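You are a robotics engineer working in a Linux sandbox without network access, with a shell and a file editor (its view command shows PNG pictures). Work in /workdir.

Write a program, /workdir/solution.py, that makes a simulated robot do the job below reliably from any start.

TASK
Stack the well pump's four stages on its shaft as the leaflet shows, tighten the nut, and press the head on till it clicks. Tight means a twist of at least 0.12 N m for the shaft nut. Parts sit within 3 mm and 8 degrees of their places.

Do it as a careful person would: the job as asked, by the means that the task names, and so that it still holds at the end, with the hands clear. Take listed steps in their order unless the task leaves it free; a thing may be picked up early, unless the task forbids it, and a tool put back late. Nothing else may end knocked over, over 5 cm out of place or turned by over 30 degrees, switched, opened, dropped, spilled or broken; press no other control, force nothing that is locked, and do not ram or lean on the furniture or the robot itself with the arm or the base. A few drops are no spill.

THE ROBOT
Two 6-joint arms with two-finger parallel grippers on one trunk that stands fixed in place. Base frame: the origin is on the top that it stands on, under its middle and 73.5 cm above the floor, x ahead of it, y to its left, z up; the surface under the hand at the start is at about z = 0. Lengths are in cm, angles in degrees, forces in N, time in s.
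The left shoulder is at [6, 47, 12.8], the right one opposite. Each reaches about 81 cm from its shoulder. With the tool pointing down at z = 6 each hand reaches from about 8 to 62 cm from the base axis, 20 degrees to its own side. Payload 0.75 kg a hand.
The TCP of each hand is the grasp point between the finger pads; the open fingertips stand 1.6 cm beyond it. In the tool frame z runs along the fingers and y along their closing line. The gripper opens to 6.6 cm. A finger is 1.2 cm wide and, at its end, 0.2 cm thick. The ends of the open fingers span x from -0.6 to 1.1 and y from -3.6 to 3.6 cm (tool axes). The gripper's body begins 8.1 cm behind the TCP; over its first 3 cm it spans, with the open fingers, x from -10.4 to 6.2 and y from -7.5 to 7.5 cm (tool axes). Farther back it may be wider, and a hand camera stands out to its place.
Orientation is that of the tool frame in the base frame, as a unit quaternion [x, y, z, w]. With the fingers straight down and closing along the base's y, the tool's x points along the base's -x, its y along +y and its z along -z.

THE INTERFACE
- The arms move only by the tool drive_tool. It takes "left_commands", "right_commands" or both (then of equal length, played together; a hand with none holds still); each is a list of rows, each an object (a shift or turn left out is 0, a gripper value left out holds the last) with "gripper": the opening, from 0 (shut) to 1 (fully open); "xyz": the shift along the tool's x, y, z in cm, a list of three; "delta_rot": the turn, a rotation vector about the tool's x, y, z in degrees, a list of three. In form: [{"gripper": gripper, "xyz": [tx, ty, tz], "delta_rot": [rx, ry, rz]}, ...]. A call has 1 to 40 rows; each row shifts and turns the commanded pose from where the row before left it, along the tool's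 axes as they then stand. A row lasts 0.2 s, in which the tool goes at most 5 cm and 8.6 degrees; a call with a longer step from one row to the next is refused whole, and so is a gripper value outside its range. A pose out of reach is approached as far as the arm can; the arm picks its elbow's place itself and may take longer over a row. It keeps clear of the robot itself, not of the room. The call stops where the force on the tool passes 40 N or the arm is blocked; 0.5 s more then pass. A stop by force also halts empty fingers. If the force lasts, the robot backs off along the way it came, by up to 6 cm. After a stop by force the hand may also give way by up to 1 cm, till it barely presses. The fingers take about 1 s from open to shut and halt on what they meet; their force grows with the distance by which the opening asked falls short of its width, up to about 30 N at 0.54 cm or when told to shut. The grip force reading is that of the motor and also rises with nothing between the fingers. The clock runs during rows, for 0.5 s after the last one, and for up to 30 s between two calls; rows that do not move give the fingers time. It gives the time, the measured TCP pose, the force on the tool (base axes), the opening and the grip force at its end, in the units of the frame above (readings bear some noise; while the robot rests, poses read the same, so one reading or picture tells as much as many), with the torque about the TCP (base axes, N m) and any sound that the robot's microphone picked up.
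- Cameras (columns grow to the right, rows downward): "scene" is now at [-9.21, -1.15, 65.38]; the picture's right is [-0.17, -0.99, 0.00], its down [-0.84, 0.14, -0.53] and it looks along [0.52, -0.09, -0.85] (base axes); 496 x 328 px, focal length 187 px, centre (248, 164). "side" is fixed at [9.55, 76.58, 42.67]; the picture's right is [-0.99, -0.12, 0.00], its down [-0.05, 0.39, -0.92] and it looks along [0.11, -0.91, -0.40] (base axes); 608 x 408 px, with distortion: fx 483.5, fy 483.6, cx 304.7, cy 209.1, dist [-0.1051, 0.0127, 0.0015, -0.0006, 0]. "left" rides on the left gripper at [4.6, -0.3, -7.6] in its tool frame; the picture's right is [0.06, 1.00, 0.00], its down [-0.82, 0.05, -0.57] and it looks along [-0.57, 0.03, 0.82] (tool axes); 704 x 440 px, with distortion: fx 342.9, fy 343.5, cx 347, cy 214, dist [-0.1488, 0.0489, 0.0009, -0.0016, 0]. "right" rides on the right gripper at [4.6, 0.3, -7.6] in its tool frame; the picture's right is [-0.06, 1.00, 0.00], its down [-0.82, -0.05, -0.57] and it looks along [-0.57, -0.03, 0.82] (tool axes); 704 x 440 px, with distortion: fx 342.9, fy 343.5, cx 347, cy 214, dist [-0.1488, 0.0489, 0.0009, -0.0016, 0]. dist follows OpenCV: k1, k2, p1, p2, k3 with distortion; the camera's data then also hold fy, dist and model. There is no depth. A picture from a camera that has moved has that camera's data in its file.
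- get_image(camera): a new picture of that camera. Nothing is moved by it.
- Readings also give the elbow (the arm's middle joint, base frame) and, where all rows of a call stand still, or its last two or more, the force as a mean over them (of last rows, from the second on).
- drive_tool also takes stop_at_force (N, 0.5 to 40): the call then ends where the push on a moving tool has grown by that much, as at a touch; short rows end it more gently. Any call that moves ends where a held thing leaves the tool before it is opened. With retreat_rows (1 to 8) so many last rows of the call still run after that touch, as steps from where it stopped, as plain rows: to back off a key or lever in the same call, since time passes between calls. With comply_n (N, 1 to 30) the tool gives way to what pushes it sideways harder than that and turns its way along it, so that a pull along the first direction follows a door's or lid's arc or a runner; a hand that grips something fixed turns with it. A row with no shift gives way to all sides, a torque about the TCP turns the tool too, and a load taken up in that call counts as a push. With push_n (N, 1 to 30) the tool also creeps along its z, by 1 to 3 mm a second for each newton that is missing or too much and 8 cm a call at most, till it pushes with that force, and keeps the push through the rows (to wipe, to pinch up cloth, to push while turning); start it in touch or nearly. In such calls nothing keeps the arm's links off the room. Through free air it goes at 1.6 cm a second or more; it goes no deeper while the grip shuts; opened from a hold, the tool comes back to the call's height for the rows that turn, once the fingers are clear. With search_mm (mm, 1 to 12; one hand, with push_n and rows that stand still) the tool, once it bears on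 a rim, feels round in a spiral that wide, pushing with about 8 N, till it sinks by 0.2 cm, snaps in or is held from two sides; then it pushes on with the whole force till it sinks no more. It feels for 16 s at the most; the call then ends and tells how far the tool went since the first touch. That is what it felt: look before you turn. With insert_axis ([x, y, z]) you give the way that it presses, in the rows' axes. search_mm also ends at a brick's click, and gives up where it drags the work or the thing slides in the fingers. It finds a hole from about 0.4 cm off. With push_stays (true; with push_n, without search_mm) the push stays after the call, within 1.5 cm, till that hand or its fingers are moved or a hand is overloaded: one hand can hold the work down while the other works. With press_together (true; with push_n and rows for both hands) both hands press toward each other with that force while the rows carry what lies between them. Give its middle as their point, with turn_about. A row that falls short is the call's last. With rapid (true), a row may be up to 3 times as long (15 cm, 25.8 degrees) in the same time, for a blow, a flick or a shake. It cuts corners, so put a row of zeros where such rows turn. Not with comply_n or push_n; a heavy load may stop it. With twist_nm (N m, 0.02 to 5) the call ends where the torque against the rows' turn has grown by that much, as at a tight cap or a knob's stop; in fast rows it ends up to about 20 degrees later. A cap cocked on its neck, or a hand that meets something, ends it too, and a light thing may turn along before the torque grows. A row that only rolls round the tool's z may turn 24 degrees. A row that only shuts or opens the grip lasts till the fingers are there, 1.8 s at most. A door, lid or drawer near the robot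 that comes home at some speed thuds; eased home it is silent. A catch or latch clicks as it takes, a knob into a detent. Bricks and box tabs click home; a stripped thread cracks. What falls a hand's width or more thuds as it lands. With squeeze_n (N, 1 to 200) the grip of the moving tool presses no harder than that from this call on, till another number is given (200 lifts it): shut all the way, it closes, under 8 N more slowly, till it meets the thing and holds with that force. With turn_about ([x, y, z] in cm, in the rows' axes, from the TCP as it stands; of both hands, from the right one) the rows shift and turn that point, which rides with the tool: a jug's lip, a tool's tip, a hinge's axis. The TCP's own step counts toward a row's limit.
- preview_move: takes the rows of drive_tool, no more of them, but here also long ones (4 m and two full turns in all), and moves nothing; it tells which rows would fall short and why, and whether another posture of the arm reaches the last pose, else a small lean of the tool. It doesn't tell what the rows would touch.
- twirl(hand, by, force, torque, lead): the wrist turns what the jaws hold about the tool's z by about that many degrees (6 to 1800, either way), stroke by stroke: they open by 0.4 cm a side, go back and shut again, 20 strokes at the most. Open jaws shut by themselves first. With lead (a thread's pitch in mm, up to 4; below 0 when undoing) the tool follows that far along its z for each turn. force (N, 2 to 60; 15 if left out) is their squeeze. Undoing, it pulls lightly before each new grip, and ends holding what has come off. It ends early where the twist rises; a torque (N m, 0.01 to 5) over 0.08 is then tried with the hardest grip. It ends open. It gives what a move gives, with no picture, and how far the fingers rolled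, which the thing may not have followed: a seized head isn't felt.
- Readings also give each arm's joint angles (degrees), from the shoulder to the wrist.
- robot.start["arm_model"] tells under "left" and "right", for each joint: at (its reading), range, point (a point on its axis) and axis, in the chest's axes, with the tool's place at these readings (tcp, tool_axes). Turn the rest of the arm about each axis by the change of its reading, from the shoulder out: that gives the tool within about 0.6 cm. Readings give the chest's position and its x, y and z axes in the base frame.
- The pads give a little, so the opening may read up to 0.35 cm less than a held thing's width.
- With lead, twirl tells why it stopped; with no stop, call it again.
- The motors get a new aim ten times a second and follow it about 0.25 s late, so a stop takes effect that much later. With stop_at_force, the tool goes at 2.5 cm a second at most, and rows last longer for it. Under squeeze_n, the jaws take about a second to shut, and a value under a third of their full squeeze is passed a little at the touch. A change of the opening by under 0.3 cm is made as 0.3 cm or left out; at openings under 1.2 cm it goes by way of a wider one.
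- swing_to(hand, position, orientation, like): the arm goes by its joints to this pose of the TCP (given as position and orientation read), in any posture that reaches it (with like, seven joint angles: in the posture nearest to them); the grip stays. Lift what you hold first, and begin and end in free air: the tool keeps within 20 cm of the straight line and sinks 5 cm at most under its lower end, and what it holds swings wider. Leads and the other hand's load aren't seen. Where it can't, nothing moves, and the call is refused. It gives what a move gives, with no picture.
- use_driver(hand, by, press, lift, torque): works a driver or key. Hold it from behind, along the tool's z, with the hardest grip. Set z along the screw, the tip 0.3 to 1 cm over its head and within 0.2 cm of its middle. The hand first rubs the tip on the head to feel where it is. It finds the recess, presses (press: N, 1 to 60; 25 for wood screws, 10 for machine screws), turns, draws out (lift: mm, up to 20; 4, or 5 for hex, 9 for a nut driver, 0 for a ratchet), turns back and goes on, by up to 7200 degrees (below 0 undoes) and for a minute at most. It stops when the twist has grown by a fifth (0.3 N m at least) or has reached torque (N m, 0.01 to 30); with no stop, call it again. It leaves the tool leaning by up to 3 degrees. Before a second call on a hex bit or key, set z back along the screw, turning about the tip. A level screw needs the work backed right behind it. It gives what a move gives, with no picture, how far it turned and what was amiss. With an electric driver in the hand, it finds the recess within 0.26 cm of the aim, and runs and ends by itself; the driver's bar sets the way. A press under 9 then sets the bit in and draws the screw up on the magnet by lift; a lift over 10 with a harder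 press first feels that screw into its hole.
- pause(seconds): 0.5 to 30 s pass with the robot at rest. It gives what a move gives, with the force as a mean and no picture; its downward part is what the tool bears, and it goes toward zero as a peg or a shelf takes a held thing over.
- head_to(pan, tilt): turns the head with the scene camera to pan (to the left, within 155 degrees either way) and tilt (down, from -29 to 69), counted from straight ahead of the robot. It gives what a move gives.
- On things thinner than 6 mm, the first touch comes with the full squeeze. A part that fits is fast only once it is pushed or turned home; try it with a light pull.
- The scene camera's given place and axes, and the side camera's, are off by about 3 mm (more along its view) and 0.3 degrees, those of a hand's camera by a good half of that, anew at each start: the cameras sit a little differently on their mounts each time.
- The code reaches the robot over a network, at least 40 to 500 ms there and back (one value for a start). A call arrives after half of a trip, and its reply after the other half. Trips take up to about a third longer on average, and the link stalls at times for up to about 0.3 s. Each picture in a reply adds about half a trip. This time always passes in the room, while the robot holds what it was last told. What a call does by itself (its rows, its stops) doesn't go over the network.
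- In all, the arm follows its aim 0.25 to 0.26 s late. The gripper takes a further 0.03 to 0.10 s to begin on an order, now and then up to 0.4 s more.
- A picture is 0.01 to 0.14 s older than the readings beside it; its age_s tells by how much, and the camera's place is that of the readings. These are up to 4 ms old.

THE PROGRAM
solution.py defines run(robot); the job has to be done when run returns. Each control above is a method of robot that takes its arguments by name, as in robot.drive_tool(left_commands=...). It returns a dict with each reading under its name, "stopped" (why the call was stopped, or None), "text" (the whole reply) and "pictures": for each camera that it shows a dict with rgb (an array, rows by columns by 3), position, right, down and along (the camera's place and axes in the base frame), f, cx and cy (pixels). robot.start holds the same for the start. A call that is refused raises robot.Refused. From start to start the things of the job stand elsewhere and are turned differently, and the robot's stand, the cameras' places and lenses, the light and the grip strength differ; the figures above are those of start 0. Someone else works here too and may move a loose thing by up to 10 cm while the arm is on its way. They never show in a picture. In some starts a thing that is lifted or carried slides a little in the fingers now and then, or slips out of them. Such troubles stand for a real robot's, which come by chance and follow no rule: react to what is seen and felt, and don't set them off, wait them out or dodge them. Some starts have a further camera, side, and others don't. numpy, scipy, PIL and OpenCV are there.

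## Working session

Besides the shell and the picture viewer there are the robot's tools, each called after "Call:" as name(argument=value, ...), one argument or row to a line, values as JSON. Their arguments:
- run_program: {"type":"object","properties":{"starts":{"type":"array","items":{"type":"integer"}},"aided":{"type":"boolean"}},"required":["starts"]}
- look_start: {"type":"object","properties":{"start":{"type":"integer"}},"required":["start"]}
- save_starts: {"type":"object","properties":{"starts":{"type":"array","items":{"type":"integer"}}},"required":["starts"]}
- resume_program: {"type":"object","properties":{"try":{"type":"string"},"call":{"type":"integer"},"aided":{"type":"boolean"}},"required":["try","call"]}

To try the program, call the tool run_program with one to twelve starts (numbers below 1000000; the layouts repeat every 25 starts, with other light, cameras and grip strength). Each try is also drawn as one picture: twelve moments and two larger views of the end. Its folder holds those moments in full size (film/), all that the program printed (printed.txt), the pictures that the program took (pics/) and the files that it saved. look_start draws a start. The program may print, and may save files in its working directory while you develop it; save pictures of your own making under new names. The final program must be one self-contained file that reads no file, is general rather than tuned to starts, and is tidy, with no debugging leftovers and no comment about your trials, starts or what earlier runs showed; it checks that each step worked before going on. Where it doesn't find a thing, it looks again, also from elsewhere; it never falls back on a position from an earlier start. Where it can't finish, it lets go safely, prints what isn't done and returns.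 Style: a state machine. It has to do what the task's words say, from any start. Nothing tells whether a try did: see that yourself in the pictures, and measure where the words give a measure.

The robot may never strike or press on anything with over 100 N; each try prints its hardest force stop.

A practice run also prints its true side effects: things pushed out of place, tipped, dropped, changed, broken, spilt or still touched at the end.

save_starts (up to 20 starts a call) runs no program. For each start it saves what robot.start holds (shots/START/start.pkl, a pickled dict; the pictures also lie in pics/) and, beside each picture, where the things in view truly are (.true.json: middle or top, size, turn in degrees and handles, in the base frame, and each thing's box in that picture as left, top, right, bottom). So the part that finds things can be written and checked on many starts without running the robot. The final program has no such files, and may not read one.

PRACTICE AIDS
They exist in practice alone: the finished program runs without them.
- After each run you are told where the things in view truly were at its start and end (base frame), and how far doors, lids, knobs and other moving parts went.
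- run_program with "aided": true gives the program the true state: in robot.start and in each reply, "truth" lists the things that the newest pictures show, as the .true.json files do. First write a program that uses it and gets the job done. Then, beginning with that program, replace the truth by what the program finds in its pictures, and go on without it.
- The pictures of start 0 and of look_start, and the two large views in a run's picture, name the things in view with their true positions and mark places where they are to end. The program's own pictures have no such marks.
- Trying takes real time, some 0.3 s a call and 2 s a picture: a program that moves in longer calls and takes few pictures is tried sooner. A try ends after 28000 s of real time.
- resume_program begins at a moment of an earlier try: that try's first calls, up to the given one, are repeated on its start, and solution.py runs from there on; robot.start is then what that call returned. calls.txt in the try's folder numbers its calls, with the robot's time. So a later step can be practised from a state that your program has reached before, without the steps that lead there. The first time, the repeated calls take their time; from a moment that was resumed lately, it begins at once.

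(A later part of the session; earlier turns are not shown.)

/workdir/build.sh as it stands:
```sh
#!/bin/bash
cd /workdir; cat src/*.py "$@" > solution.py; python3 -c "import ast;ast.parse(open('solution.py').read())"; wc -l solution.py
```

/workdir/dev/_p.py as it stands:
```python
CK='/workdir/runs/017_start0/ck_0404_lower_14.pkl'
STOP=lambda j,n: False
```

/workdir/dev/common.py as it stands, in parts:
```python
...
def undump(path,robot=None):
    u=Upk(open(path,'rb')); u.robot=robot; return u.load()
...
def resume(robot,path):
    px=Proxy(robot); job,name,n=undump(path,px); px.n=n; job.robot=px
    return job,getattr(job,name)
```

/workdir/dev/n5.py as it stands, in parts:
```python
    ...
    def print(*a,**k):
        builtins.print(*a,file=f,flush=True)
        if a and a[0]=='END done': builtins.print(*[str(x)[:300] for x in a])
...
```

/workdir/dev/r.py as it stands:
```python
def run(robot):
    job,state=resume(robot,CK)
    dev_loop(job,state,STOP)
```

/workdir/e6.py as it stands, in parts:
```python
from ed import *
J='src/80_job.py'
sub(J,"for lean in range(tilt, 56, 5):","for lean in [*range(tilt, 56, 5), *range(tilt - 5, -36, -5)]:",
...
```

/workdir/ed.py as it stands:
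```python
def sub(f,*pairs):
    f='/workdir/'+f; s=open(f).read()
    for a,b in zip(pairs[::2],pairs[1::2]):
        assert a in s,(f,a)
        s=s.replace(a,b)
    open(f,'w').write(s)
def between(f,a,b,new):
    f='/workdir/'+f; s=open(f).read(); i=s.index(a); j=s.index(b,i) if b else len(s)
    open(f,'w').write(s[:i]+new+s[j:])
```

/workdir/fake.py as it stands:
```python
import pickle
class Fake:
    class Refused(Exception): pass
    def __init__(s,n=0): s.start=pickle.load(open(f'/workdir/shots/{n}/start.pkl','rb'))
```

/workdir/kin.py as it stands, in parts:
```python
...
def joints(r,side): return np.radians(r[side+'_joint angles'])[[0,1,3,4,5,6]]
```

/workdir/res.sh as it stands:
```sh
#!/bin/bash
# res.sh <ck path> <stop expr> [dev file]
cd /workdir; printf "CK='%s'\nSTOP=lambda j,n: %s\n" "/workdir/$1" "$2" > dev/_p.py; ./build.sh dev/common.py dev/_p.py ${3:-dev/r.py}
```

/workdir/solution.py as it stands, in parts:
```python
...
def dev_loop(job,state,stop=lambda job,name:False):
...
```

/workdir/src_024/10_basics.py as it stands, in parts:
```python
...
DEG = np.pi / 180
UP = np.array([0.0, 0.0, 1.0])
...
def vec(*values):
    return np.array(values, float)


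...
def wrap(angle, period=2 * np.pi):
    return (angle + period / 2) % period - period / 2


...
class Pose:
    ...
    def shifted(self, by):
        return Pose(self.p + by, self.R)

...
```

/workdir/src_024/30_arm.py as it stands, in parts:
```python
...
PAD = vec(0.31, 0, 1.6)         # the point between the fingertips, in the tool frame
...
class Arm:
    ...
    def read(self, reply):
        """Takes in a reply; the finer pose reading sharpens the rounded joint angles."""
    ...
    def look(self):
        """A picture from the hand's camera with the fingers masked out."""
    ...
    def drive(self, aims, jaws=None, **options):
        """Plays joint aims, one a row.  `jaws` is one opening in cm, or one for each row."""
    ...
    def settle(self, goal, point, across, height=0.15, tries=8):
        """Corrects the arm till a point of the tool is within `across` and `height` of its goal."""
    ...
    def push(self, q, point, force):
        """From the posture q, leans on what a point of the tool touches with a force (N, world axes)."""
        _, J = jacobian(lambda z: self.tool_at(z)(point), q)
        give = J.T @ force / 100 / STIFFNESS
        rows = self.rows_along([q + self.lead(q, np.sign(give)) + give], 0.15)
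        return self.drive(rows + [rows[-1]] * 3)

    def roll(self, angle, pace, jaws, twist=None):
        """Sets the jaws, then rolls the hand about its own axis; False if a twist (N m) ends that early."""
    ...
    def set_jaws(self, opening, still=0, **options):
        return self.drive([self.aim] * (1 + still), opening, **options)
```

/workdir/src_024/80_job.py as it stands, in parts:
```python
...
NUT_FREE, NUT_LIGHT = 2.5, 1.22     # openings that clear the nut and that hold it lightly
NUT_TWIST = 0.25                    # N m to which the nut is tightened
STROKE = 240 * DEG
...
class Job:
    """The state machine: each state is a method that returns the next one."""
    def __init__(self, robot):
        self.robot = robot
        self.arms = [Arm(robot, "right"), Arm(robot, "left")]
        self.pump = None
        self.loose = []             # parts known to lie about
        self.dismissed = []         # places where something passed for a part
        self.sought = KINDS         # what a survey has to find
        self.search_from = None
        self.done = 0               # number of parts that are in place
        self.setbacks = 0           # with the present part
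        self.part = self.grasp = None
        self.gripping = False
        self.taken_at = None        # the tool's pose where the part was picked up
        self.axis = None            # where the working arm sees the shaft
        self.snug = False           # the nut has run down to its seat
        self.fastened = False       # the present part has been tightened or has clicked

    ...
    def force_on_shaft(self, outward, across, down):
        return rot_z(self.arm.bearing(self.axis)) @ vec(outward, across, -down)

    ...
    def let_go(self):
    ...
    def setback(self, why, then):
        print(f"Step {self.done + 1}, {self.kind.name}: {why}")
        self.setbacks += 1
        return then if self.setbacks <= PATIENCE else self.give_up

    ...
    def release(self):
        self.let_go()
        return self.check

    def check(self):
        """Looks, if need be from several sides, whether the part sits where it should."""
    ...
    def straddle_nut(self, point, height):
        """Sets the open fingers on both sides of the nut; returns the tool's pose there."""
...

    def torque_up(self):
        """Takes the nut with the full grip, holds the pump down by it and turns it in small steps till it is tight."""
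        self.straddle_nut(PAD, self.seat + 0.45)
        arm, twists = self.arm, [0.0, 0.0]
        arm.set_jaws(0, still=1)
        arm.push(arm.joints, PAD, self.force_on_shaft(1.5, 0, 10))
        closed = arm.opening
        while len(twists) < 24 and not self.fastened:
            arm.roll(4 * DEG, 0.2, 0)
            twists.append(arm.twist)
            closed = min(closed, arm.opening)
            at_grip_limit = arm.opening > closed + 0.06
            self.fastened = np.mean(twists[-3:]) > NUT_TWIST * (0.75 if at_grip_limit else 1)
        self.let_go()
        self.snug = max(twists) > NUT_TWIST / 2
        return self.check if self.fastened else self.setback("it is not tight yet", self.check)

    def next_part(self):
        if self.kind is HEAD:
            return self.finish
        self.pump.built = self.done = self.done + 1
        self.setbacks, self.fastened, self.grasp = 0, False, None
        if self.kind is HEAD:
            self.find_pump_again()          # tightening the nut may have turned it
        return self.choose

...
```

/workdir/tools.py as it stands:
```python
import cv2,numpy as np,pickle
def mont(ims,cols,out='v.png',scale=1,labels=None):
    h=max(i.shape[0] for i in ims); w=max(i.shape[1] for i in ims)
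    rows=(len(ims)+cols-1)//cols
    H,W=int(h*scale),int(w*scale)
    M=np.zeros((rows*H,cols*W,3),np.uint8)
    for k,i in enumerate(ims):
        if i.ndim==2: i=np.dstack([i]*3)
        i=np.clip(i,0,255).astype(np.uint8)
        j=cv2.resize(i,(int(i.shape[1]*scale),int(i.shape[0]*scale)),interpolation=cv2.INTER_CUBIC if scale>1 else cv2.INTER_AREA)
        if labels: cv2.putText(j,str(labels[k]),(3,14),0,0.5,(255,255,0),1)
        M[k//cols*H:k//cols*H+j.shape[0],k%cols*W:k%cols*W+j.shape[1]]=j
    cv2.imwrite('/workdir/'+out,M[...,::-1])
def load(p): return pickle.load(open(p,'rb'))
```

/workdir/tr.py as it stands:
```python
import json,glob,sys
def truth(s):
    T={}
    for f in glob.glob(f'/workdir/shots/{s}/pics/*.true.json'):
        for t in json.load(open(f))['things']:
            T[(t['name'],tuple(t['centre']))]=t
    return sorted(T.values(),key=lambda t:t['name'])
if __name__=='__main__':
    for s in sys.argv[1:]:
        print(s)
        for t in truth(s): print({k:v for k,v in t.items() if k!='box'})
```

```bash
cd /workdir && for s in 101 103 109 111 116 120; do echo $s $(grep -h TRUTH runs/025_start$s/log.txt | sed 's/.*truth \[.*, //; s/tilt 0//'); done; cat > q11.py <<'E'
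from env import *
for d in sys.argv[1:]:
    L=undump(d+'/log.pkl'); out=[]
    for l in L:
        T=[t for t in l['truth'] or [] if t['name']=='shaft nut' and t['centre'][2]>15]
        if T and l['state'] in('check','line_up'): out.append((l['state'][0],T[0]['yaw'],T[0]['centre'][2],T[0]['foot_top_z'],T[0]['tilt']))
    y0=[o for o in out if o[0]=='c'][0][1]
    print(d[-3:],' | '.join('%s %d %s %s t%s'%(o[0],(y0-o[1]-1850)%360+1850,o[2],o[3],o[4]) for o in out))
E
OMP_NUM_THREADS=1 python3 q11.py runs/025_start* runs/024_start{101,107,109,110,116,122,103,111,114,120,123}
```

```text
101 18.5] yaw -47.0 17.7] yaw -54.0 17.7] yaw -63.0
103 18.5] yaw -44.0 17.7] yaw -95.0 17.7] yaw -104.0
109 18.5] yaw 75.0 17.7] yaw 82.0 17.7] yaw 75.0
111 18.5] yaw -30.0 17.7] yaw -23.0 17.7] yaw -30.0
116 18.5] yaw -30.0 17.7] yaw -37.0 17.7] yaw -46.0
120 18.5] yaw -165.0 17.7] yaw -173.0 17.7] yaw 178.0
101 l 2158 21.4 [20.6, 22.2] t0 | c 2160 18.5 [17.7, 19.3] t0 | c 2167 17.7 [16.9, 18.5] t0 | c 2176 17.7 [16.9, 18.5] t0
103 l 2162 21.3 [20.5, 22.2] t0 | c 2160 18.5 [17.7, 19.3] t0 | c 1851 17.7 [16.9, 18.5] t0 | c 1860 17.7 [16.9, 18.5] t0
109 l 2161 21.4 [20.6, 22.2] t0 | c 2160 18.5 [17.7, 19.3] t0 | c 2153 17.7 [16.9, 18.5] t0 | c 2160 17.7 [16.9, 18.5] t0
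111 l 2160 21.1 [20.2, 21.9] t1 | c 2160 18.5 [17.7, 19.3] t0 | c 2153 17.7 [16.9, 18.5] t0 | c 2160 17.7 [16.9, 18.5] t0
116 l 2160 21.1 [20.3, 21.9] t0 | c 2160 18.5 [17.7, 19.3] t0 | c 2167 17.7 [16.9, 18.5] t0 | c 2176 17.7 [16.9, 18.5] t0
120 l 2160 21.4 [20.6, 22.3] t0 | c 2160 18.5 [17.7, 19.3] t0 | c 2168 17.7 [16.9, 18.5] t0 | c 2177 17.7 [16.9, 18.5] t0
101 l 2160 21.4 [20.6, 22.2] t0 | c 2160 18.5 [17.7, 19.3] t0 | c 2171 17.7 [16.9, 18.5] t0 | c 1880 17.7 [16.9, 18.5] t0 | l 1880 17.7 [16.9, 18.5] t0 | c 1880 17.7 [16.9, 18.5] t0
107 l 2160 21.3 [20.5, 22.1] t1 | c 2160 18.5 [17.7, 19.3] t0 | c 2151 17.7 [16.9, 18.5] t0 | c 2181 17.7 [16.9, 18.5] t0 | l 2181 17.7 [16.9, 18.5] t0 | c 2181 17.7 [16.9, 18.5] t0
109 l 2159 21.3 [20.5, 22.1] t0 | c 2160 18.5 [17.7, 19.3] t0 | c 2171 17.7 [16.9, 18.5] t0 | c 1883 17.7 [16.9, 18.5] t0 | l 1883 17.7 [16.9, 18.5] t0 | c 1883 17.7 [16.9, 18.5] t0
110 l 2159 21.4 [20.6, 22.2] t1 | c 2160 18.5 [17.7, 19.3] t0 | c 1927 17.7 [16.9, 18.5] t0 | c 1980 17.7 [16.9, 18.5] t0 | l 1980 17.7 [16.9, 18.5] t0 | c 1980 17.7 [16.9, 18.5] t0 | c 1980 17.7 [16.9, 18.5] t0 | c 1980 17.7 [16.9, 18.5] t0 | l 1980 17.7 [16.9, 18.5] t0 | c 1980 17.7 [16.9, 18.5] t0
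116 l 2161 21.3 [20.5, 22.1] t0 | c 2160 18.5 [17.7, 19.3] t0 | c 2165 17.7 [16.9, 18.5] t0 | c 1881 17.7 [16.9, 18.5] t0 | l 1881 17.7 [16.9, 18.5] t0 | c 1881 17.7 [16.9, 18.5] t0
122 l 2161 21.9 [21.1, 22.7] t0 | c 2160 18.5 [17.7, 19.3] t0 | c 2151 17.7 [16.9, 18.5] t0 | c 2195 17.7 [16.9, 18.5] t0 | l 2195 17.7 [16.9, 18.5] t0 | c 2195 17.7 [16.9, 18.5] t0
103 l 2161 21.1 [20.3, 21.9] t0 | c 2160 18.5 [17.7, 19.3] t0 | c 2003 17.8 [17.0, 18.6] t0 | c 2003 17.8 [17.0, 18.6] t0 | l 2003 17.8 [17.0, 18.6] t0 | c 2003 17.8 [17.0, 18.6] t0
111 l 2161 20.9 [20.1, 21.7] t0 | c 2160 18.5 [17.7, 19.3] t0 | c 2001 17.8 [17.0, 18.6] t0 | c 2012 17.8 [17.0, 18.6] t0 | l 2012 17.8 [17.0, 18.6] t0 | c 2012 17.8 [17.0, 18.6] t0
114 l 2160 21.4 [20.6, 22.2] t1 | c 2160 18.5 [17.7, 19.3] t0 | c 1915 17.8 [17.0, 18.6] t0 | c 1929 17.8 [17.0, 18.6] t0 | l 1929 17.8 [17.0, 18.6] t0 | c 1929 17.8 [17.0, 18.6] t0
120 l 2160 21.1 [20.3, 21.9] t1 | l 2160 21.5 [20.6, 22.4] t5 | c 2160 18.5 [17.7, 19.3] t0 | c 1966 17.8 [17.0, 18.6] t0 | c 1966 17.8 [17.0, 18.6] t0 | l 1966 17.8 [17.0, 18.6] t0 | c 1966 17.8 [17.0, 18.6] t0
123 l 2159 21.4 [20.6, 22.3] t178 | c 2160 18.5 [17.7, 19.3] t180 | c 1898 17.8 [17.0, 18.6] t180 | c 1909 17.8 [17.0, 18.6] t180 | l 1909 17.8 [17.0, 18.6] t180 | c 1909 17.8 [17.0, 18.6] t180
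```

```bash
cd /workdir && ls runs/024_start101/ck_*_15.pkl runs/024_start103/ck_*_15.pkl; cat > dev/n6.py <<'E'
def stack_truth(job):
    job.arm.look(); T=job.arm.reply.get('truth') or []
    T=sorted([t for t in T if 9<t['centre'][2]<19 and abs(t['centre'][0]-35.2)<1],key=lambda t:t['centre'][2])
    print('      T',' '.join('%s%.1f/%d'%(t['name'].split()[1][:2],t['centre'][2],wrap(t['yaw']+90,60) if 'imp' in t['name'] else t['yaw']) for t in T),[t['foot_top_z'] for t in T if 'washer' in t['name']])
def steps(job,n,step,limit=0.38):
    arm=job.arm; out=[]
    for k in range(n):
        arm.roll(step*DEG,0.2,0) if step>0 else arm.drive([arm.aim+vec(0,0,0,0,0,step*DEG)],0)
        out.append('%.2f%s'%(arm.twist,'*' if arm.opening>1.43 else ''))
        if k%6==5: stack_truth(job)
        if abs(arm.twist)>limit: break
    print('   STEPS',*out); stack_truth(job)
def run(robot):
    global print
    import builtins
    f=open('log.txt','w')
    def print(*a,**k): builtins.print(*a,file=f,flush=True)
    job,state=resume(robot,CK); NOW['job']=job; NOW['state']='x'; self=job
    point = PAD * UP
    tool = self.straddle_nut(point, self.part.pose.p[2] + 0.5)
    for k in range(13):
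        self.snug = not self.arm.roll(STROKE, 1.0, NUT_LIGHT, twist=0.1)
        if self.snug: break
        self.arm.roll(-STROKE, 1.0, NUT_FREE)
        tool = tool.shifted(-min(0.08, tool(point)[2] - self.seat - 0.4) * UP)
        self.arm.settle(tool, point, 0.15, 0.25, tries=2)
        if k>=5: stack_truth(job)
    self.release(); self.check(); stack_truth(job)
    self.straddle_nut(PAD, self.seat + 0.45); arm=self.arm
    arm.set_jaws(0, still=1)
    arm.push(arm.joints, PAD, self.force_on_shaft(1.5, 0, 10))
    steps(job,30,7)
    steps(job,12,-4,9)
    self.let_go(); stack_truth(job)
E
./res.sh runs/024_start101/ck_0502_tighten_15.pkl False dev/n6.py
```

```text
runs/024_start101/ck_0481_choose_15.pkl
runs/024_start101/ck_0484_pick_15.pkl
runs/024_start101/ck_0490_lower_15.pkl
runs/024_start101/ck_0502_tighten_15.pkl
runs/024_start101/ck_0530_torque_up_15.pkl
runs/024_start103/ck_0495_choose_15.pkl
runs/024_start103/ck_0498_pick_15.pkl
runs/024_start103/ck_0505_lower_15.pkl
runs/024_start103/ck_0522_tighten_15.pkl
runs/024_start103/ck_0548_torque_up_15.pkl
2001 solution.py
```

Call:
resume_program(
  try="024_start101",
  call=502,
  aided=true,
)

```text
start 101: the program ran to its end; ended at 1111 s after 84 calls; force stops 0; side effects: none; picture: runs/026_start101/film.png
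truly, at the start (base frame, cm): stage impeller middle [25.2, 4.0, 2.4], turned -90.0 degrees; steel spacer middle [47.9, 8.3, 1.8], turned 35.0 degrees; stage diffuser middle [19.8, -6.2, 2.6], turned -144.0 degrees; stage impeller middle [25.2, 13.2, 2.4], turned -78.0 degrees; steel spacer middle [47.0, -4.8, 1.8], turned -32.0 degrees; stage diffuser middle [21.2, -18.0, 2.6], turned -123.0 degrees; stage impeller middle [34.4, 4.0, 2.4], turned -66.0 degrees; steel spacer middle [52.6, -1.3, 0.6], turned 108.0 degrees; stage diffuser middle [40.9, -43.2, 2.6], turned -86.0 degrees; stage impeller middle [34.4, 13.2, 2.4], turned -54.0 degrees; steel spacer middle [52.8, 17.1, 0.6], turned 108.0 degrees; stage diffuser middle [31.2, -48.1, 2.6], turned -94.0 degrees; bronze bush middle [15.0, 25.1, 0.8], turned 120.0 degrees; bearing spider middle [46.1, -11.8, 2.5], turned -120.0 degrees; shaft washer middle [32.2, 21.5, 2.1], turned -90.0 degrees; shaft nut middle [29.0, -20.9, 2.0], turned -43.0 degrees
truly, at the end (base frame, cm): stage impeller middle [35.2, -10.0, 13.4], turned -93.0 degrees; steel spacer middle [35.2, -10.0, 7.5], turned 74.0 degrees; stage diffuser middle [35.2, -10.0, 9.0], turned -171.0 degrees; stage impeller middle [35.2, -10.0, 8.7], turned -89.0 degrees; steel spacer middle [35.2, -10.0, 9.8], turned -46.0 degrees; stage diffuser middle [35.2, -10.0, 6.6], turned -99.0 degrees; stage impeller middle [35.2, -10.0, 11.0], turned -89.0 degrees; stage diffuser middle [35.2, -10.0, 11.3], turned -39.0 degrees; stage impeller middle [35.2, -10.0, 6.3], turned -89.0 degrees; steel spacer middle [35.2, -10.0, 12.2], turned 51.0 degrees; stage diffuser middle [35.2, -9.9, 13.7], turned -10.0 degrees; bronze bush middle [35.2, -10.0,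 15.9], turned 41.0 degrees; bearing spider middle [35.2, -9.9, 16.0], turned 176.0 degrees; shaft washer middle [35.2, -10.0, 16.8], turned -170.0 degrees; shaft nut middle [35.2, -10.0, 17.7], turned -168.0 degrees; discharge head middle [42.8, -32.4, 3.3], turned 89.0 degrees
```

```bash
cd /workdir; cut -c1-200 runs/026_start101/log.txt
```

```text
    roll [-0.   -0.13 18.08] q5 126 1.48 9.4 [0.15, -0.05, 0.01]
    roll [-0.   -0.11 18.04] q5 126 1.44 11.8 [-0.07, 0.0, 0.0]
    roll [-0.03 -0.11 18.16] q5 126 1.48 9.8 [0.07, -0.07, 0.01]
    roll [-0.03 -0.14 17.98] q5 126 1.44 12.2 [0.13, -0.05, 0.0]
    roll [-0.02 -0.1  17.86] q5 126 1.48 8.9 [-0.1, 0.09, 0.02]
    roll [-0.02 -0.12 17.81] q5 126 1.44 11.9 [-0.04, 0.01, 0.02]
      T sp9.8/-46 im11.0/2 di11.3/-39 sp12.2/53 im13.4/0 di13.7/-10 bu16.0/54 sp16.0/176 wa16.9/-150 nu18.0/-105 [[16.8, 17.0]]
    roll [-0.04 -0.06 17.67] q5 126 1.48 10.1 [-0.05, 0.01, 0.04]
      T sp9.8/-46 im11.0/2 di11.3/-39 sp12.2/53 im13.4/0 di13.7/-10 bu16.0/54 sp16.0/176 wa16.9/-150 nu17.9/16 [[16.8, 17.0]]
    roll [-0.01 -0.13 17.71] q5 126 1.44 11.6 [0.0, 0.04, -0.01]
      T sp9.8/-46 im11.0/2 di11.3/-39 sp12.2/53 im13.4/0 di13.7/-10 bu16.0/54 sp16.0/176 wa16.9/-150 nu17.8/135 [[16.8, 17.0]]
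    roll [-0.01 -0.14 17.67] q5 125 1.48 9.5 [-0.02, 0.08, 0.14]
      T sp9.8/-46 im11.0/1 di11.3/-39 sp12.2/51 im13.4/-3 di13.7/-10 bu16.0/49 sp16.0/176 wa16.8/-158 nu17.7/-102 [[16.7, 16.9]]
   !call 529 drive_tool stopped in row 3 (right hand): the torque grew by the amount asked; the commanded pose is now the measured one | t: 1049.4 left_position: [29.69, 51.14, 25.29] left_orientation
    before rest: M [-0.06, -0.02, -0.09] F [1.2, 0.4, 0.5] q5 -105.8 1.48
    roll [ 0.19 -0.21 17.46] q5 -106 1.48 12.3 [0.16, 0.0, 0.01]
    follow 1.5 True [0.04 0.06] yaw 0.4
      T sp9.8/-46 im11.0/1 di11.3/-39 sp12.2/51 im13.4/-3 di13.7/-10 bu16.0/49 sp16.0/176 wa16.8/-158 nu17.7/-118 [[16.7, 16.9]]
    push [  0.9   1.2 -10. ] [ 0.   -0.13 16.64] lean 8.0 
    tw 0.13 1.40 q5 -94 [-0.11 -0.05 17.39]
    tw 0.11 1.40 q5 -87 [-0.1  -0.06 17.4 ]
    tw 0.19 1.40 q5 -80 [-0.1  -0.05 17.39]
    tw 0.15 1.40 q5 -73 [-0.1  -0.04 17.38]
    tw 0.18 1.40 q5 -66 [-0.08 -0.04 17.38]
    tw 0.18 1.40 q5 -59 [-0.07 -0.02 17.35]
      T sp9.8/-46 im11.0/-1 di11.3/-39 sp12.2/46 im13.4/-11 di13.7/-10 bu15.9/35 sp16.0/176 wa16.8/-174 nu17.7/-157 [[16.7, 16.9]]
    tw 0.23 1.40 q5 -53 [-0.06 -0.02 17.35]
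    tw 0.27 1.40 q5 -46 [-0.06 -0.01 17.37]
    tw 0.27 1.40 q5 -39 [-0.05 -0.01 17.35]
    tw 0.31 1.44 q5 -32 [-0.04 -0.01 17.34]
    tw 0.27 1.44 q5 -25 [-0.04 -0.02 17.33]
    tw 0.34 1.44 q5 -18 [-0.03 -0.04 17.35]
      T sp9.8/-46 im11.0/-4 di11.3/-39 sp12.2/41 im13.4/-18 di13.7/-10 bu15.9/21 sp16.0/176 wa16.8/167 nu17.7/164 [[16.7, 16.9]]
    tw 0.35 1.48 q5 -11 [-0.03 -0.06 17.34]
    tw 0.29 1.55 q5 -4 [-0.06 -0.12 17.28]
    tw 0.24 1.58 q5 3 [-0.09 -0.16 17.25]
    tw 0.14 1.62 q5 11 [-0.12 -0.17 17.18]
    tw 0.07 1.62 q5 18 [-0.17 -0.2  17.14]
    tw 0.00 1.58 q5 26 [-0.22 -0.2  17.11]
      T sp9.8/-46 im11.0/-4 di11.3/-39 sp12.2/41 im13.4/-18 di13.7/-10 bu15.9/19 sp16.0/176 wa16.8/164 nu17.7/158 [[16.7, 16.9]]
    tw -0.06 1.51 q5 33 [-0.22 -0.18 17.07]
    tw -0.05 1.40 q5 40 [-0.25 -0.15 17.02]
    tw 0.28 1.40 q5 45 [-0.28 -0.17 17.  ]
    tw 0.38 1.48 q5 52 [-0.37 -0.12 17.  ]
   STEPS 0.13 0.11 0.19 0.15 0.18 0.18 0.23 0.27 0.27 0.31* 0.27* 0.34* 0.35* 0.29* 0.24* 0.14* 0.07* 0.00* -0.06* -0.05 0.28 0.38*
      T sp9.8/-46 im11.0/-4 di11.3/-39 sp12.2/42 im13.4/-17 di13.7/-10 bu15.9/19 sp16.0/176 wa16.8/164 nu17.7/158 [[16.7, 16.9]]
      T sp9.8/-46 im11.0/-2 di11.3/-39 sp12.2/45 im13.4/-12 di13.7/-10 bu15.9/26 sp16.0/176 wa16.8/172 nu17.7/166 [[16.7, 16.9]]
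      T sp9.8/-46 im11.0/1 di11.3/-39 sp12.2/51 im13.4/-4 di13.7/-10 bu15.9/40 sp16.0/176 wa16.8/-172 nu17.7/-169 [[16.7, 16.9]]
   STEPS 0.11* 0.04 -0.10 -0.13 -0.20 -0.26 -0.21 -0.24 -0.16 -0.19 -0.21 -0.12
      T sp9.8/-46 im11.0/1 di11.3/-39 sp12.2/51 im13.4/-4 di13.7/-10 bu15.9/40 sp16.0/176 wa16.8/-172 nu17.7/-169 [[16.7, 16.9]]
      T sp9.8/-46 im11.0/1 di11.3/-39 sp12.2/51 im13.4/-3 di13.7/-10 bu15.9/41 sp16.0/176 wa16.8/-170 nu17.7/-168 [[16.7, 16.9]]
```

```bash
cd /workdir && grep -h "END done" runs/024_start*/log.txt | cut -c1-420; cat > q12.py <<'E'
from env import *
for d in sys.argv[1:]:
    L=undump(d+'/log.pkl'); print(d[-3:]); last=None
    for l in L:
        T=sorted([t for t in l['truth'] or [] if t['centre'][2]>5 and abs(t['centre'][0]-35.2)<0.4 and t['centre'][2]<19 and 'diff' not in t['name'] and 'spider' not in t['name']],key=lambda t:t['centre'][2])
        s=' '.join('%.1f'%t['centre'][2] for t in T)
        if l['state']=='check' and s!=last: print('  ',l['done'],s); last=s
E
OMP_NUM_THREADS=1 python3 q12.py runs/024_start{101,103,120,123,122}
```

```text
END done 16 real 3291 ['1spa/inspect: it is not where it was']
END done 10 real 1996 ['10spa/choose: it cannot be reached', '10spa/choose: it cannot be reached', '10spa/inspect: this arm cannot take it', '10spa/choose: it cannot be reached', '10spa/survey: it was not found', '10spa/survey: it was not found', '10spa/choose: it cannot be reached', '10spa/choose: it cannot be reached', '10spa/inspect: this arm cannot take it', '10spa/choose: it cannot be reached']
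END done 16 real 3109 ['10spa/inspect: it is not where it was', '14was/hang_washer: it does not go over the tip', '16hea/pick: the right arm was stopped: stopped in row 7 (right hand): the held thi']
END done 16 real 2893 []
END done 16 real 3088 ['11dif/line_up: it is not in the fingers as it was', '11dif/line_up: it is not in the fingers as it was', '11dif/line_up: it is not in the fingers as it was']
END done 16 real 3878 ['16hea/check: it is not home']
END done 16 real 3167 ['11dif/inspect: it is not where it was']
END done 16 real 3300 ["7spa/lower: a pose is out of the left arm's reach", '11dif/inspect: it is not where it was', '14was/pick: the fingers missed it', '14was/pick: the fingers missed it', '14was/pick: the fingers missed it', '14was/pick: the fingers missed it']
END done 16 real 3416 []
END done 16 real 3415 ['10spa/inspect: it is not where it was', '15nut/lower: it does not go down the shaft']
END done 16 real 2359 []
END done 16 real 3051 ['1spa/inspect: it is not where it was', '4spa/line_up: it is not in the fingers as it was', '10spa/inspect: it is not where it was']
101
   0 6.3
   1 6.3 7.5
   3 6.3 7.5 8.7
   4 6.3 7.5 8.7 9.9
   6 6.3 7.5 8.7 9.9 11.1
   7 6.3 7.5 8.7 9.9 11.1 12.3
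   9 6.3 7.5 8.7 9.8 11.0 12.2 13.4
   10 6.3 7.5 8.7 9.8 11.0 12.2 13.4 14.6
   12 6.3 7.5 8.7 9.8 11.0 12.2 13.4 14.6 16.0
   14 6.3 7.5 8.7 9.8 11.0 12.2 13.4 16.0 16.9
   15 6.3 7.5 8.7 9.8 11.0 12.2 13.4 16.0 16.9 18.5
   15 6.3 7.5 8.7 9.8 11.0 12.2 13.4 16.0 16.8 17.7
   15 6.3 7.5 8.7 9.8 11.0 12.2 13.4 15.9 16.8 17.7
   16 6.3 7.5 8.7 9.8 11.0 12.2 13.4 15.9 16.8 17.7 18.8
103
   0 6.3
   1 6.3 7.5
   3 6.3 7.5 8.7
   4 6.3 7.5 8.7 9.9
   6 6.3 7.5 8.7 9.9 11.1
   7 6.3 7.5 8.7 9.9 11.1 12.3
   9 6.3 7.5 8.7 9.8 11.0 12.2 13.4
   10 6.3 7.5 8.7 9.8 11.0 12.2 13.4 14.6
   12 6.3 7.5 8.7 9.8 11.0 12.2 13.4 14.6 16.0
   14 6.3 7.5 8.7 9.8 11.0 12.2 13.4 14.6 16.0 16.9
   15 6.3 7.5 8.7 9.8 11.0 12.2 13.4 14.6 16.0 16.9 18.5
   15 6.3 7.5 8.7 9.9 11.1 12.3 13.5 14.6 16.0 16.9 17.8
120
   0 6.3
   1 6.3 7.5
   3 6.3 7.5 8.7
   4 6.3 7.5 8.7 9.9
   6 6.3 7.5 8.7 9.9 11.1
   7 6.3 7.5 8.7 9.9 11.1 12.3
   9 6.3 7.5 8.7 9.8 11.0 12.2 13.4
   10 6.3 7.5 8.7 9.8 11.0 12.2 13.4 14.6
   12 6.3 7.5 8.7 9.8 11.0 12.2 13.4 14.6 16.0
   14 6.3 7.5 8.7 9.8 11.0 12.2 13.4 14.6 16.0 16.9
   15 6.3 7.5 8.7 9.8 11.0 12.2 13.4 14.6 16.0 16.9 18.5
   15 6.3 7.5 8.7 9.9 11.1 12.3 13.5 14.6 16.0 16.9 17.8
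123
   0 6.3
   1 6.3 7.5
   3 6.3 7.5 8.7
   4 6.3 7.5 8.7 9.9
   6 6.3 7.5 8.7 9.9 11.1
   7 6.3 7.5 8.7 9.9 11.1 12.3
   9 6.3 7.5 8.7 9.8 11.0 12.2 13.4
   10 6.3 7.5 8.7 9.8 11.0 12.2 13.4 14.6
   12 6.3 7.5 8.7 9.8 11.0 13.4 14.6 16.0
   14 6.3 7.5 8.7 9.8 11.0 13.4 14.6 16.0 16.9
   15 6.3 7.5 8.7 9.8 11.0 13.4 14.6 16.0 16.9 18.5
   15 6.3 7.5 8.7 9.9 11.1 13.5 14.6 16.0 16.9 17.8
   16 6.3 7.5 8.7 9.9 11.1 13.5 14.6 16.0 16.9 17.8 18.9
122
   0 6.3
   1 6.3 7.5
   3 6.3 7.5 8.7
   4 6.3 7.5 8.7 9.9
   6 6.3 7.5 8.7 9.9 11.1
   7 6.3 7.5 8.7 9.9 11.1 12.3
   9 6.3 7.5 8.7 9.8 11.0 12.2 13.4
   10 6.3 7.5 8.7 9.8 11.0 12.2 13.4 14.6
   12 6.3 7.5 8.7 9.8 11.0 12.2 13.4 14.6 16.0
   14 6.3 7.5 8.7 9.8 11.0 12.2 13.4 14.6 16.0 16.9
   15 6.3 7.5 8.7 9.8 11.0 12.2 13.4 14.6 16.0 16.9 18.5
   15 6.3 7.5 8.7 9.8 11.0 12.2 13.4 14.6 16.0 16.8 17.7
```

```bash
cd /workdir && python3 - <<'E'
s=open('dev/n6.py').read()
s=s[:s.index("    self.straddle_nut(PAD, self.seat + 0.45); arm")]
s=s.replace("        if k>=5: stack_truth(job)\n","")
s+='''    for twist in (0.22,0.28):
        self.straddle_nut(PAD, self.seat + 0.45); arm=self.arm
        arm.set_jaws(0, still=1)
        arm.push(arm.joints, PAD, self.force_on_shaft(1.5, 0, 10))
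        print('q5 before %.0f'%(arm.joints[5]/DEG),arm.twist)
        print('completed',arm.roll(150*DEG,0.3,0,twist=twist))
        self.let_go(); self.check(); stack_truth(job)
    robot.pause(seconds=8); stack_truth(job)
'''
open('dev/n7.py','w').write(s)
E
./res.sh runs/024_start101/ck_0502_tighten_15.pkl False dev/n7.py
```

```text
2002 solution.py
```

Call:
resume_program(
  try="024_start101",
  call=502,
  aided=true,
)

```text
start 101: the program ran to its end; ended at 1102 s after 55 calls; force stops 0; side effects: none; picture: runs/027_start101/film.png
truly, at the start (base frame, cm): stage impeller middle [25.2, 4.0, 2.4], turned -90.0 degrees; steel spacer middle [47.9, 8.3, 1.8], turned 35.0 degrees; stage diffuser middle [19.8, -6.2, 2.6], turned -144.0 degrees; stage impeller middle [25.2, 13.2, 2.4], turned -78.0 degrees; steel spacer middle [47.0, -4.8, 1.8], turned -32.0 degrees; stage diffuser middle [21.2, -18.0, 2.6], turned -123.0 degrees; stage impeller middle [34.4, 4.0, 2.4], turned -66.0 degrees; steel spacer middle [52.6, -1.3, 0.6], turned 108.0 degrees; stage diffuser middle [40.9, -43.2, 2.6], turned -86.0 degrees; stage impeller middle [34.4, 13.2, 2.4], turned -54.0 degrees; steel spacer middle [52.8, 17.1, 0.6], turned 108.0 degrees; stage diffuser middle [31.2, -48.1, 2.6], turned -94.0 degrees; bronze bush middle [15.0, 25.1, 0.8], turned 120.0 degrees; bearing spider middle [46.1, -11.8, 2.5], turned -120.0 degrees; shaft washer middle [32.2, 21.5, 2.1], turned -90.0 degrees; shaft nut middle [29.0, -20.9, 2.0], turned -43.0 degrees
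truly, at the end (base frame, cm): stage diffuser middle [35.2, -9.9, 9.0], turned -171.0 degrees; stage diffuser middle [35.2, -9.9, 6.6], turned -99.0 degrees; stage diffuser middle [35.2, -9.9, 11.3], turned -39.0 degrees; stage diffuser middle [35.2, -9.9, 13.7], turned -10.0 degrees; bronze bush middle [35.2, -9.9, 15.9], turned 36.0 degrees; bearing spider middle [35.2, -9.9, 16.0], turned 176.0 degrees; shaft washer middle [35.2, -9.9, 16.8], turned -174.0 degrees; shaft nut middle [35.2, -10.0, 17.7], turned 165.0 degrees; discharge head middle [42.8, -32.4, 3.3], turned 89.0 degrees; pump shaft stand middle [35.2, -10.0, 9.7], turned -90.0 degrees; well pump kit board middle [35.2, -10.0, 2.2], turned -90.0 degrees; well pump leaflet middle [64.2, -10.0, 13.3], turned -90.0 degrees
```

```bash
cd /workdir; cut -c1-200 runs/027_start101/log.txt | tail -n +8
```

```text
    roll [-0.01 -0.07 17.7 ] q5 126 1.44 11.7 [0.04, 0.06, 0.05]
    roll [ 0.01 -0.15 17.68] q5 126 1.48 9.4 [-0.1, -0.05, 0.09]
   !call 525 drive_tool stopped in row 4 (right hand): the torque grew by the amount asked; the commanded pose is now the measured one | t: 1047.9 left_position: [29.7, 51.14, 25.26] left_orientation:
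    before rest: M [0.07, -0.13, -0.07] F [-2.3, -1.4, -0.7] q5 -99.9 1.48
    roll [-0.04 -0.07 17.51] q5 -100 1.44 11.2 [-0.04, 0.06, 0.07]
    follow 1.5 True [0.03 0.05] yaw 0.3
      T sh9.7/-90 di11.3/-39 di13.7/-10 sp16.0/176 wa16.8/-156 nu17.7/-119 [[16.7, 16.9]]
    push [  0.9   1.2 -10. ] [ 0.06 -0.12 16.77] lean 8.3 
q5 before -99 0.03966588653538734
   !call 538 drive_tool stopped in row 11 (right hand): the torque grew by the amount asked; the commanded pose is now the measured one | t: 1068.9 left_position: [29.7, 51.14, 25.26] left_orientation
    before rest: M [-0.07, 0.16, -0.05] F [0.8, 1.8, 1.8] q5 -36.7 1.4
    roll [-0.01  0.28 17.54] q5 -37 1.4 33.4 [-0.24, 0.17, 0.05]
completed False
    follow 1.5 True [0.03 0.01] yaw 0.3
      T sh9.7/-90 di11.3/-39 di13.7/-10 bu15.9/38 sp16.0/176 wa16.8/-172 nu17.7/180 [[16.7, 16.9]]
    push [  0.9   1.2 -10. ] [ 0.08 -0.12 16.63] lean 8.1 
q5 before -99 0.004154488851897499
   !call 549 drive_tool stopped in row 5 (right hand): the torque grew by the amount asked; the commanded pose is now the measured one | t: 1086.6 left_position: [29.69, 51.14, 25.26] left_orientation
    before rest: M [0.0, -0.08, -0.13] F [-0.6, -0.4, 3.7] q5 -82.4 1.4
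    roll [-0.26  0.17 17.39] q5 -83 1.4 32.9 [-0.22, 0.13, 0.06]
completed False
    follow 1.5 True [0.03 0.06] yaw 0.2
      T sh9.7/-90 di11.3/-39 di13.7/-10 bu15.9/36 sp16.0/176 wa16.8/-174 nu17.7/165 [[16.7, 16.9]]
      T sh9.7/-90 di11.3/-39 di13.7/-10 bu15.9/36 sp16.0/176 wa16.8/-174 nu17.7/165 [[16.7, 16.9]]
```

```bash
cd /workdir && cat ed.py && python3 - <<'E'
from ed import *
between('src/80_job.py','    def torque_up(self):','    def next_part(self):','''    def torque_up(self):
        """Takes the nut with the full grip, holds the pump down by it and turns it till it is tight.

        The first pull drags the stack round, so the nut is eased off to unwind it and pulled once more.
        """
        self.straddle_nut(PAD, self.seat + 0.45)
        arm, down = self.arm, self.force_on_shaft(1.5, 0, 10)
        arm.set_jaws(0, still=1)
        arm.push(arm.joints, PAD, down)
        self.snug = not arm.roll(STROKE / 2, 0.3, 0, twist=NUT_TWIST)
        self.fastened = self.snug and self.eased
        if self.snug and not self.eased:
            arm.push(arm.joints, PAD, down)
            arm.roll(-22 * DEG, 0.05, 0)
            self.eased = True
        self.let_go()
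        return self.check if self.snug else self.setback("it is not tight yet", self.check)

''')
sub('src/80_job.py','''        self.fastened = False       # the present''','''        self.eased = False          # the nut has been pulled tight once and eased off again
        self.fastened = False       # the present''')
E
cat > dev/n7.py <<'E'
def stack_truth(job):
    job.arm.look(); T=job.arm.reply.get('truth') or []
    T=sorted([t for t in T if 9<t['centre'][2]<19 and abs(t['centre'][0]-35.2)<1],key=lambda t:t['centre'][2])
    print('      T',' '.join('%s%.1f/%d'%(t['name'].split()[1][:2],t['centre'][2],wrap(t['yaw']+90,60) if 'imp' in t['name'] else t['yaw']) for t in T))
_let=Job.let_go
def let_go(s):
    stack_truth(s); _let(s)
Job.let_go=let_go
def run(robot):
    global print
    import builtins
    f=open('log.txt','w')
    def print(*a,**k): builtins.print(*a,file=f,flush=True)
    job,state=resume(robot,CK); job.eased=False
    def stop(j,n):
        if n in('torque_up','next_part','finish'): stack_truth(j)
        return False
    dev_loop(job,state,stop)
E
./res.sh runs/024_start101/ck_0502_tighten_15.pkl False dev/n7.py; grep -n "eased" solution.py | head
```

```text
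def sub(f,*pairs):
    f='/workdir/'+f; s=open(f).read()
    for a,b in zip(pairs[::2],pairs[1::2]):
        assert a in s,(f,a)
        s=s.replace(a,b)
    open(f,'w').write(s)
def between(f,a,b,new):
    f='/workdir/'+f; s=open(f).read(); i=s.index(a); j=s.index(b,i) if b else len(s)
    open(f,'w').write(s[:i]+new+s[j:])
1987 solution.py
1349:        self.eased = False          # the nut has been pulled tight once and eased off again
1779:        The first pull drags the stack round, so the nut is eased off to unwind it and pulled once more.
1786:        self.fastened = self.snug and self.eased
1787:        if self.snug and not self.eased:
1790:            self.eased = True
1983:    job,state=resume(robot,CK); job.eased=False
```

Call:
resume_program(
  try="024_start101",
  call=502,
  aided=true,
)

```text
start 101: the program ran to its end; ended at 1157 s after 91 calls; force stops 0; side effects: none; picture: runs/028_start101/film.png
truly, at the start (base frame, cm): stage impeller middle [25.2, 4.0, 2.4], turned -90.0 degrees; steel spacer middle [47.9, 8.3, 1.8], turned 35.0 degrees; stage diffuser middle [19.8, -6.2, 2.6], turned -144.0 degrees; stage impeller middle [25.2, 13.2, 2.4], turned -78.0 degrees; steel spacer middle [47.0, -4.8, 1.8], turned -32.0 degrees; stage diffuser middle [21.2, -18.0, 2.6], turned -123.0 degrees; stage impeller middle [34.4, 4.0, 2.4], turned -66.0 degrees; steel spacer middle [52.6, -1.3, 0.6], turned 108.0 degrees; stage diffuser middle [40.9, -43.2, 2.6], turned -86.0 degrees; stage impeller middle [34.4, 13.2, 2.4], turned -54.0 degrees; steel spacer middle [52.8, 17.1, 0.6], turned 108.0 degrees; stage diffuser middle [31.2, -48.1, 2.6], turned -94.0 degrees; bronze bush middle [15.0, 25.1, 0.8], turned 120.0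 degrees; bearing spider middle [46.1, -11.8, 2.5], turned -120.0 degrees; shaft washer middle [32.2, 21.5, 2.1], turned -90.0 degrees; shaft nut middle [29.0, -20.9, 2.0], turned -43.0 degrees
truly, at the end (base frame, cm): stage diffuser middle [35.2, -10.0, 9.0], turned -171.0 degrees; stage diffuser middle [35.2, -10.0, 6.6], turned -99.0 degrees; stage diffuser middle [35.2, -10.0, 11.3], turned -39.0 degrees; stage diffuser middle [35.2, -9.9, 13.7], turned -10.0 degrees; bearing spider middle [35.2, -10.0, 16.0], turned 176.0 degrees; shaft nut middle [35.2, -10.0, 17.7], turned -173.0 degrees; discharge head middle [35.2, -10.0, 18.8], turned 151.0 degrees
```

```bash
cd /workdir; cut -c1-200 runs/028_start101/log.txt | tail -n +9 | grep -v "^    tw"
```

```text
    roll [-0.04 -0.12 17.56] q5 126 1.44 11.8 [0.11, 0.02, 0.01]
    roll [-0.08  0.02 17.6 ] q5 126 1.51 12.6 [-0.05, 0.09, 0.1]
   !call 525 drive_tool stopped in row 4 (right hand): the torque grew by the amount asked; the commanded pose is now the measured one | t: 1048.3 left_position: [29.69, 51.14, 25.27] left_orientation
    before rest: M [-0.08, 0.04, -0.08] F [1.7, 1.2, -1.0] q5 -104.9 1.44
    roll [ 0.   -0.11 17.68] q5 -105 1.44 12.6 [0.06, 0.02, 0.04]
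[526] t=1049 real=282 release 15
      T sh9.7/-90 di11.3/-39 di13.7/-10 sp16.0/176 wa16.8/-158 nu17.7/-114
[530] t=1054 real=297 check 15
    follow 1.5 True [0.01 0.03] yaw 0.3
   nut right mid [35.38 -9.78 17.69] yaw 38 lean 1.5 sc 0.74 tooltilt 8 rise -0.11
      T sh9.7/-90 di11.3/-39 di13.7/-10 bu16.0/49 sp16.0/176 wa16.8/-158 nu17.7/-114
[532] t=0 real=300 torque_up 15
    push [  0.9   1.2 -10. ] [ 0.1  -0.12 16.65] lean 8.1 
   !call 540 drive_tool stopped in row 11 (right hand): the torque grew by the amount asked; the commanded pose is now the measured one | t: 1070.7 left_position: [29.69, 51.14, 25.27] left_orientatio
    before rest: M [-0.07, 0.11, -0.04] F [0.7, 1.3, 3.5] q5 -46.4 1.4
    roll [-0.05  0.23 17.41] q5 -47 1.4 32.7 [-0.18, 0.12, 0.03]
    push [  0.9   1.2 -10. ] [ 0.01 -0.19 16.6 ] lean 7.3 
      T sh9.7/-90 di11.3/-39 di13.7/-10 bu16.0/49 sp16.0/176 wa16.8/-157 nu17.7/-152
[547] t=1084 real=464 check 15
    follow 1.5 True [0.03 0.02] yaw 0.5
   nut right mid [35.39 -9.78 17.72] yaw -1 lean 2.1 sc 0.82 tooltilt 8 rise -0.08
      T sh9.7/-90 di11.3/-39 di13.7/-10 bu16.0/50 sp16.0/176 wa16.8/-157 nu17.7/-151
[549] t=0 real=468 torque_up 15
    push [  0.9   1.2 -10. ] [ 0.13 -0.07 16.53] lean 7.7 
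   !call 555 drive_tool stopped in row 6 (right hand): the torque grew by the amount asked; the commanded pose is now the measured one | t: 1097.8 left_position: [29.68, 51.14, 25.27] left_orientation
    before rest: M [0.03, 0.0, -0.11] F [-0.4, -0.1, 3.8] q5 -104.9 1.4
    roll [-0.29  0.06 17.33] q5 -105 1.4 32.7 [-0.15, 0.08, 0.04]
      T sh9.7/-90 di11.3/-39 di13.7/-10 bu15.9/45 sp16.0/176 wa16.8/-163 nu17.7/-173
[560] t=1104 real=571 check 15
    follow 1.5 True [0.02 0.06] yaw 0.3
   nut right mid [35.38 -9.74 17.67] yaw 38 lean 1.1 sc 0.69 tooltilt 8 rise -0.13
      T sh9.7/-90 di11.3/-39 di13.7/-10 bu15.9/45 sp16.0/176 wa16.8/-163 nu17.7/-173
[562] t=0 real=574 next_part 15
    follow 11 True [0.04 0.01] yaw 0.2
[564] t=0 real=582 choose 16
[564] t=0 real=582 inspect 16
    examine hea(43.1,-32.0,3.0)0.71 -> hea(42.9,-32.1,3.0)0.72 
   head right mid [ 42.94 -32.11   3.01] yaw -0 lean 0.2 sc 0.72 tooltilt 16
[566] t=0 real=588 pick 16
   open 3.56 force 32.4 pad in part [ 0.11 -0.01  3.04]
[571] t=1123 real=600 carry 16
[572] t=1128 real=614 line_up 16
   head right mid [35.38 -9.91 22.8 ] yaw 59 lean 0.3 sc 0.73 tooltilt 16 axis [0. 0. 0.] pad [0.1  0.   3.04]
[573] t=0 real=616 lower 16
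    g [-0.02  0.11 19.27] 3.56
    g [ 0.03  0.11 17.65] 3.56
    g [-0.01  0.05 17.27] 3.56
[581] t=1139 real=693 press 16
    push [ 0.6  0.8 -8. ] [-0.    0.05 17.17] lean 0.7 
    push [  1.2   1.6 -14. ] [-0.06 -0.05 16.99] lean 0.4 
    push [  1.9   2.4 -19. ] [-0.07 -0.05 16.9 ] lean 0.6 
   !call 585 drive_tool None | t: 1147.5 left_position: [29.68, 51.14, 25.28] left_orientation: [-0.086, 0.996, 0.0, 0.003] left_ft_force: [-0.1, -1.0, 0.1] left | ['heard: snap']
    push [  2.2   2.7 -23. ] [-0.1  -0.1  16.63] lean 0.7 snap
[585] t=1148 real=819 release 16
      T sh9.7/-90 di11.4/-39 di13.7/-10 sp16.1/176 nu17.7/-173 he18.8/151
[589] t=1152 real=852 check 16
    follow 1.5 True [ 0.06 -0.04] yaw 0.1
   head right mid [35.37 -9.79 18.75] yaw 1 lean 0.3 sc 0.72 tooltilt 16 rise -0.05
      T sh9.7/-90 di11.3/-39 di13.7/-10 sp16.0/176 nu17.7/-173 he18.8/151
[591] t=0 real=855 next_part 16
      T sh9.7/-90 di11.3/-39 di13.7/-10 sp16.0/176 nu17.7/-173 he18.8/151
[592] t=0 real=857 finish 16
The pump is assembled.
END done 16 real 863 []
```

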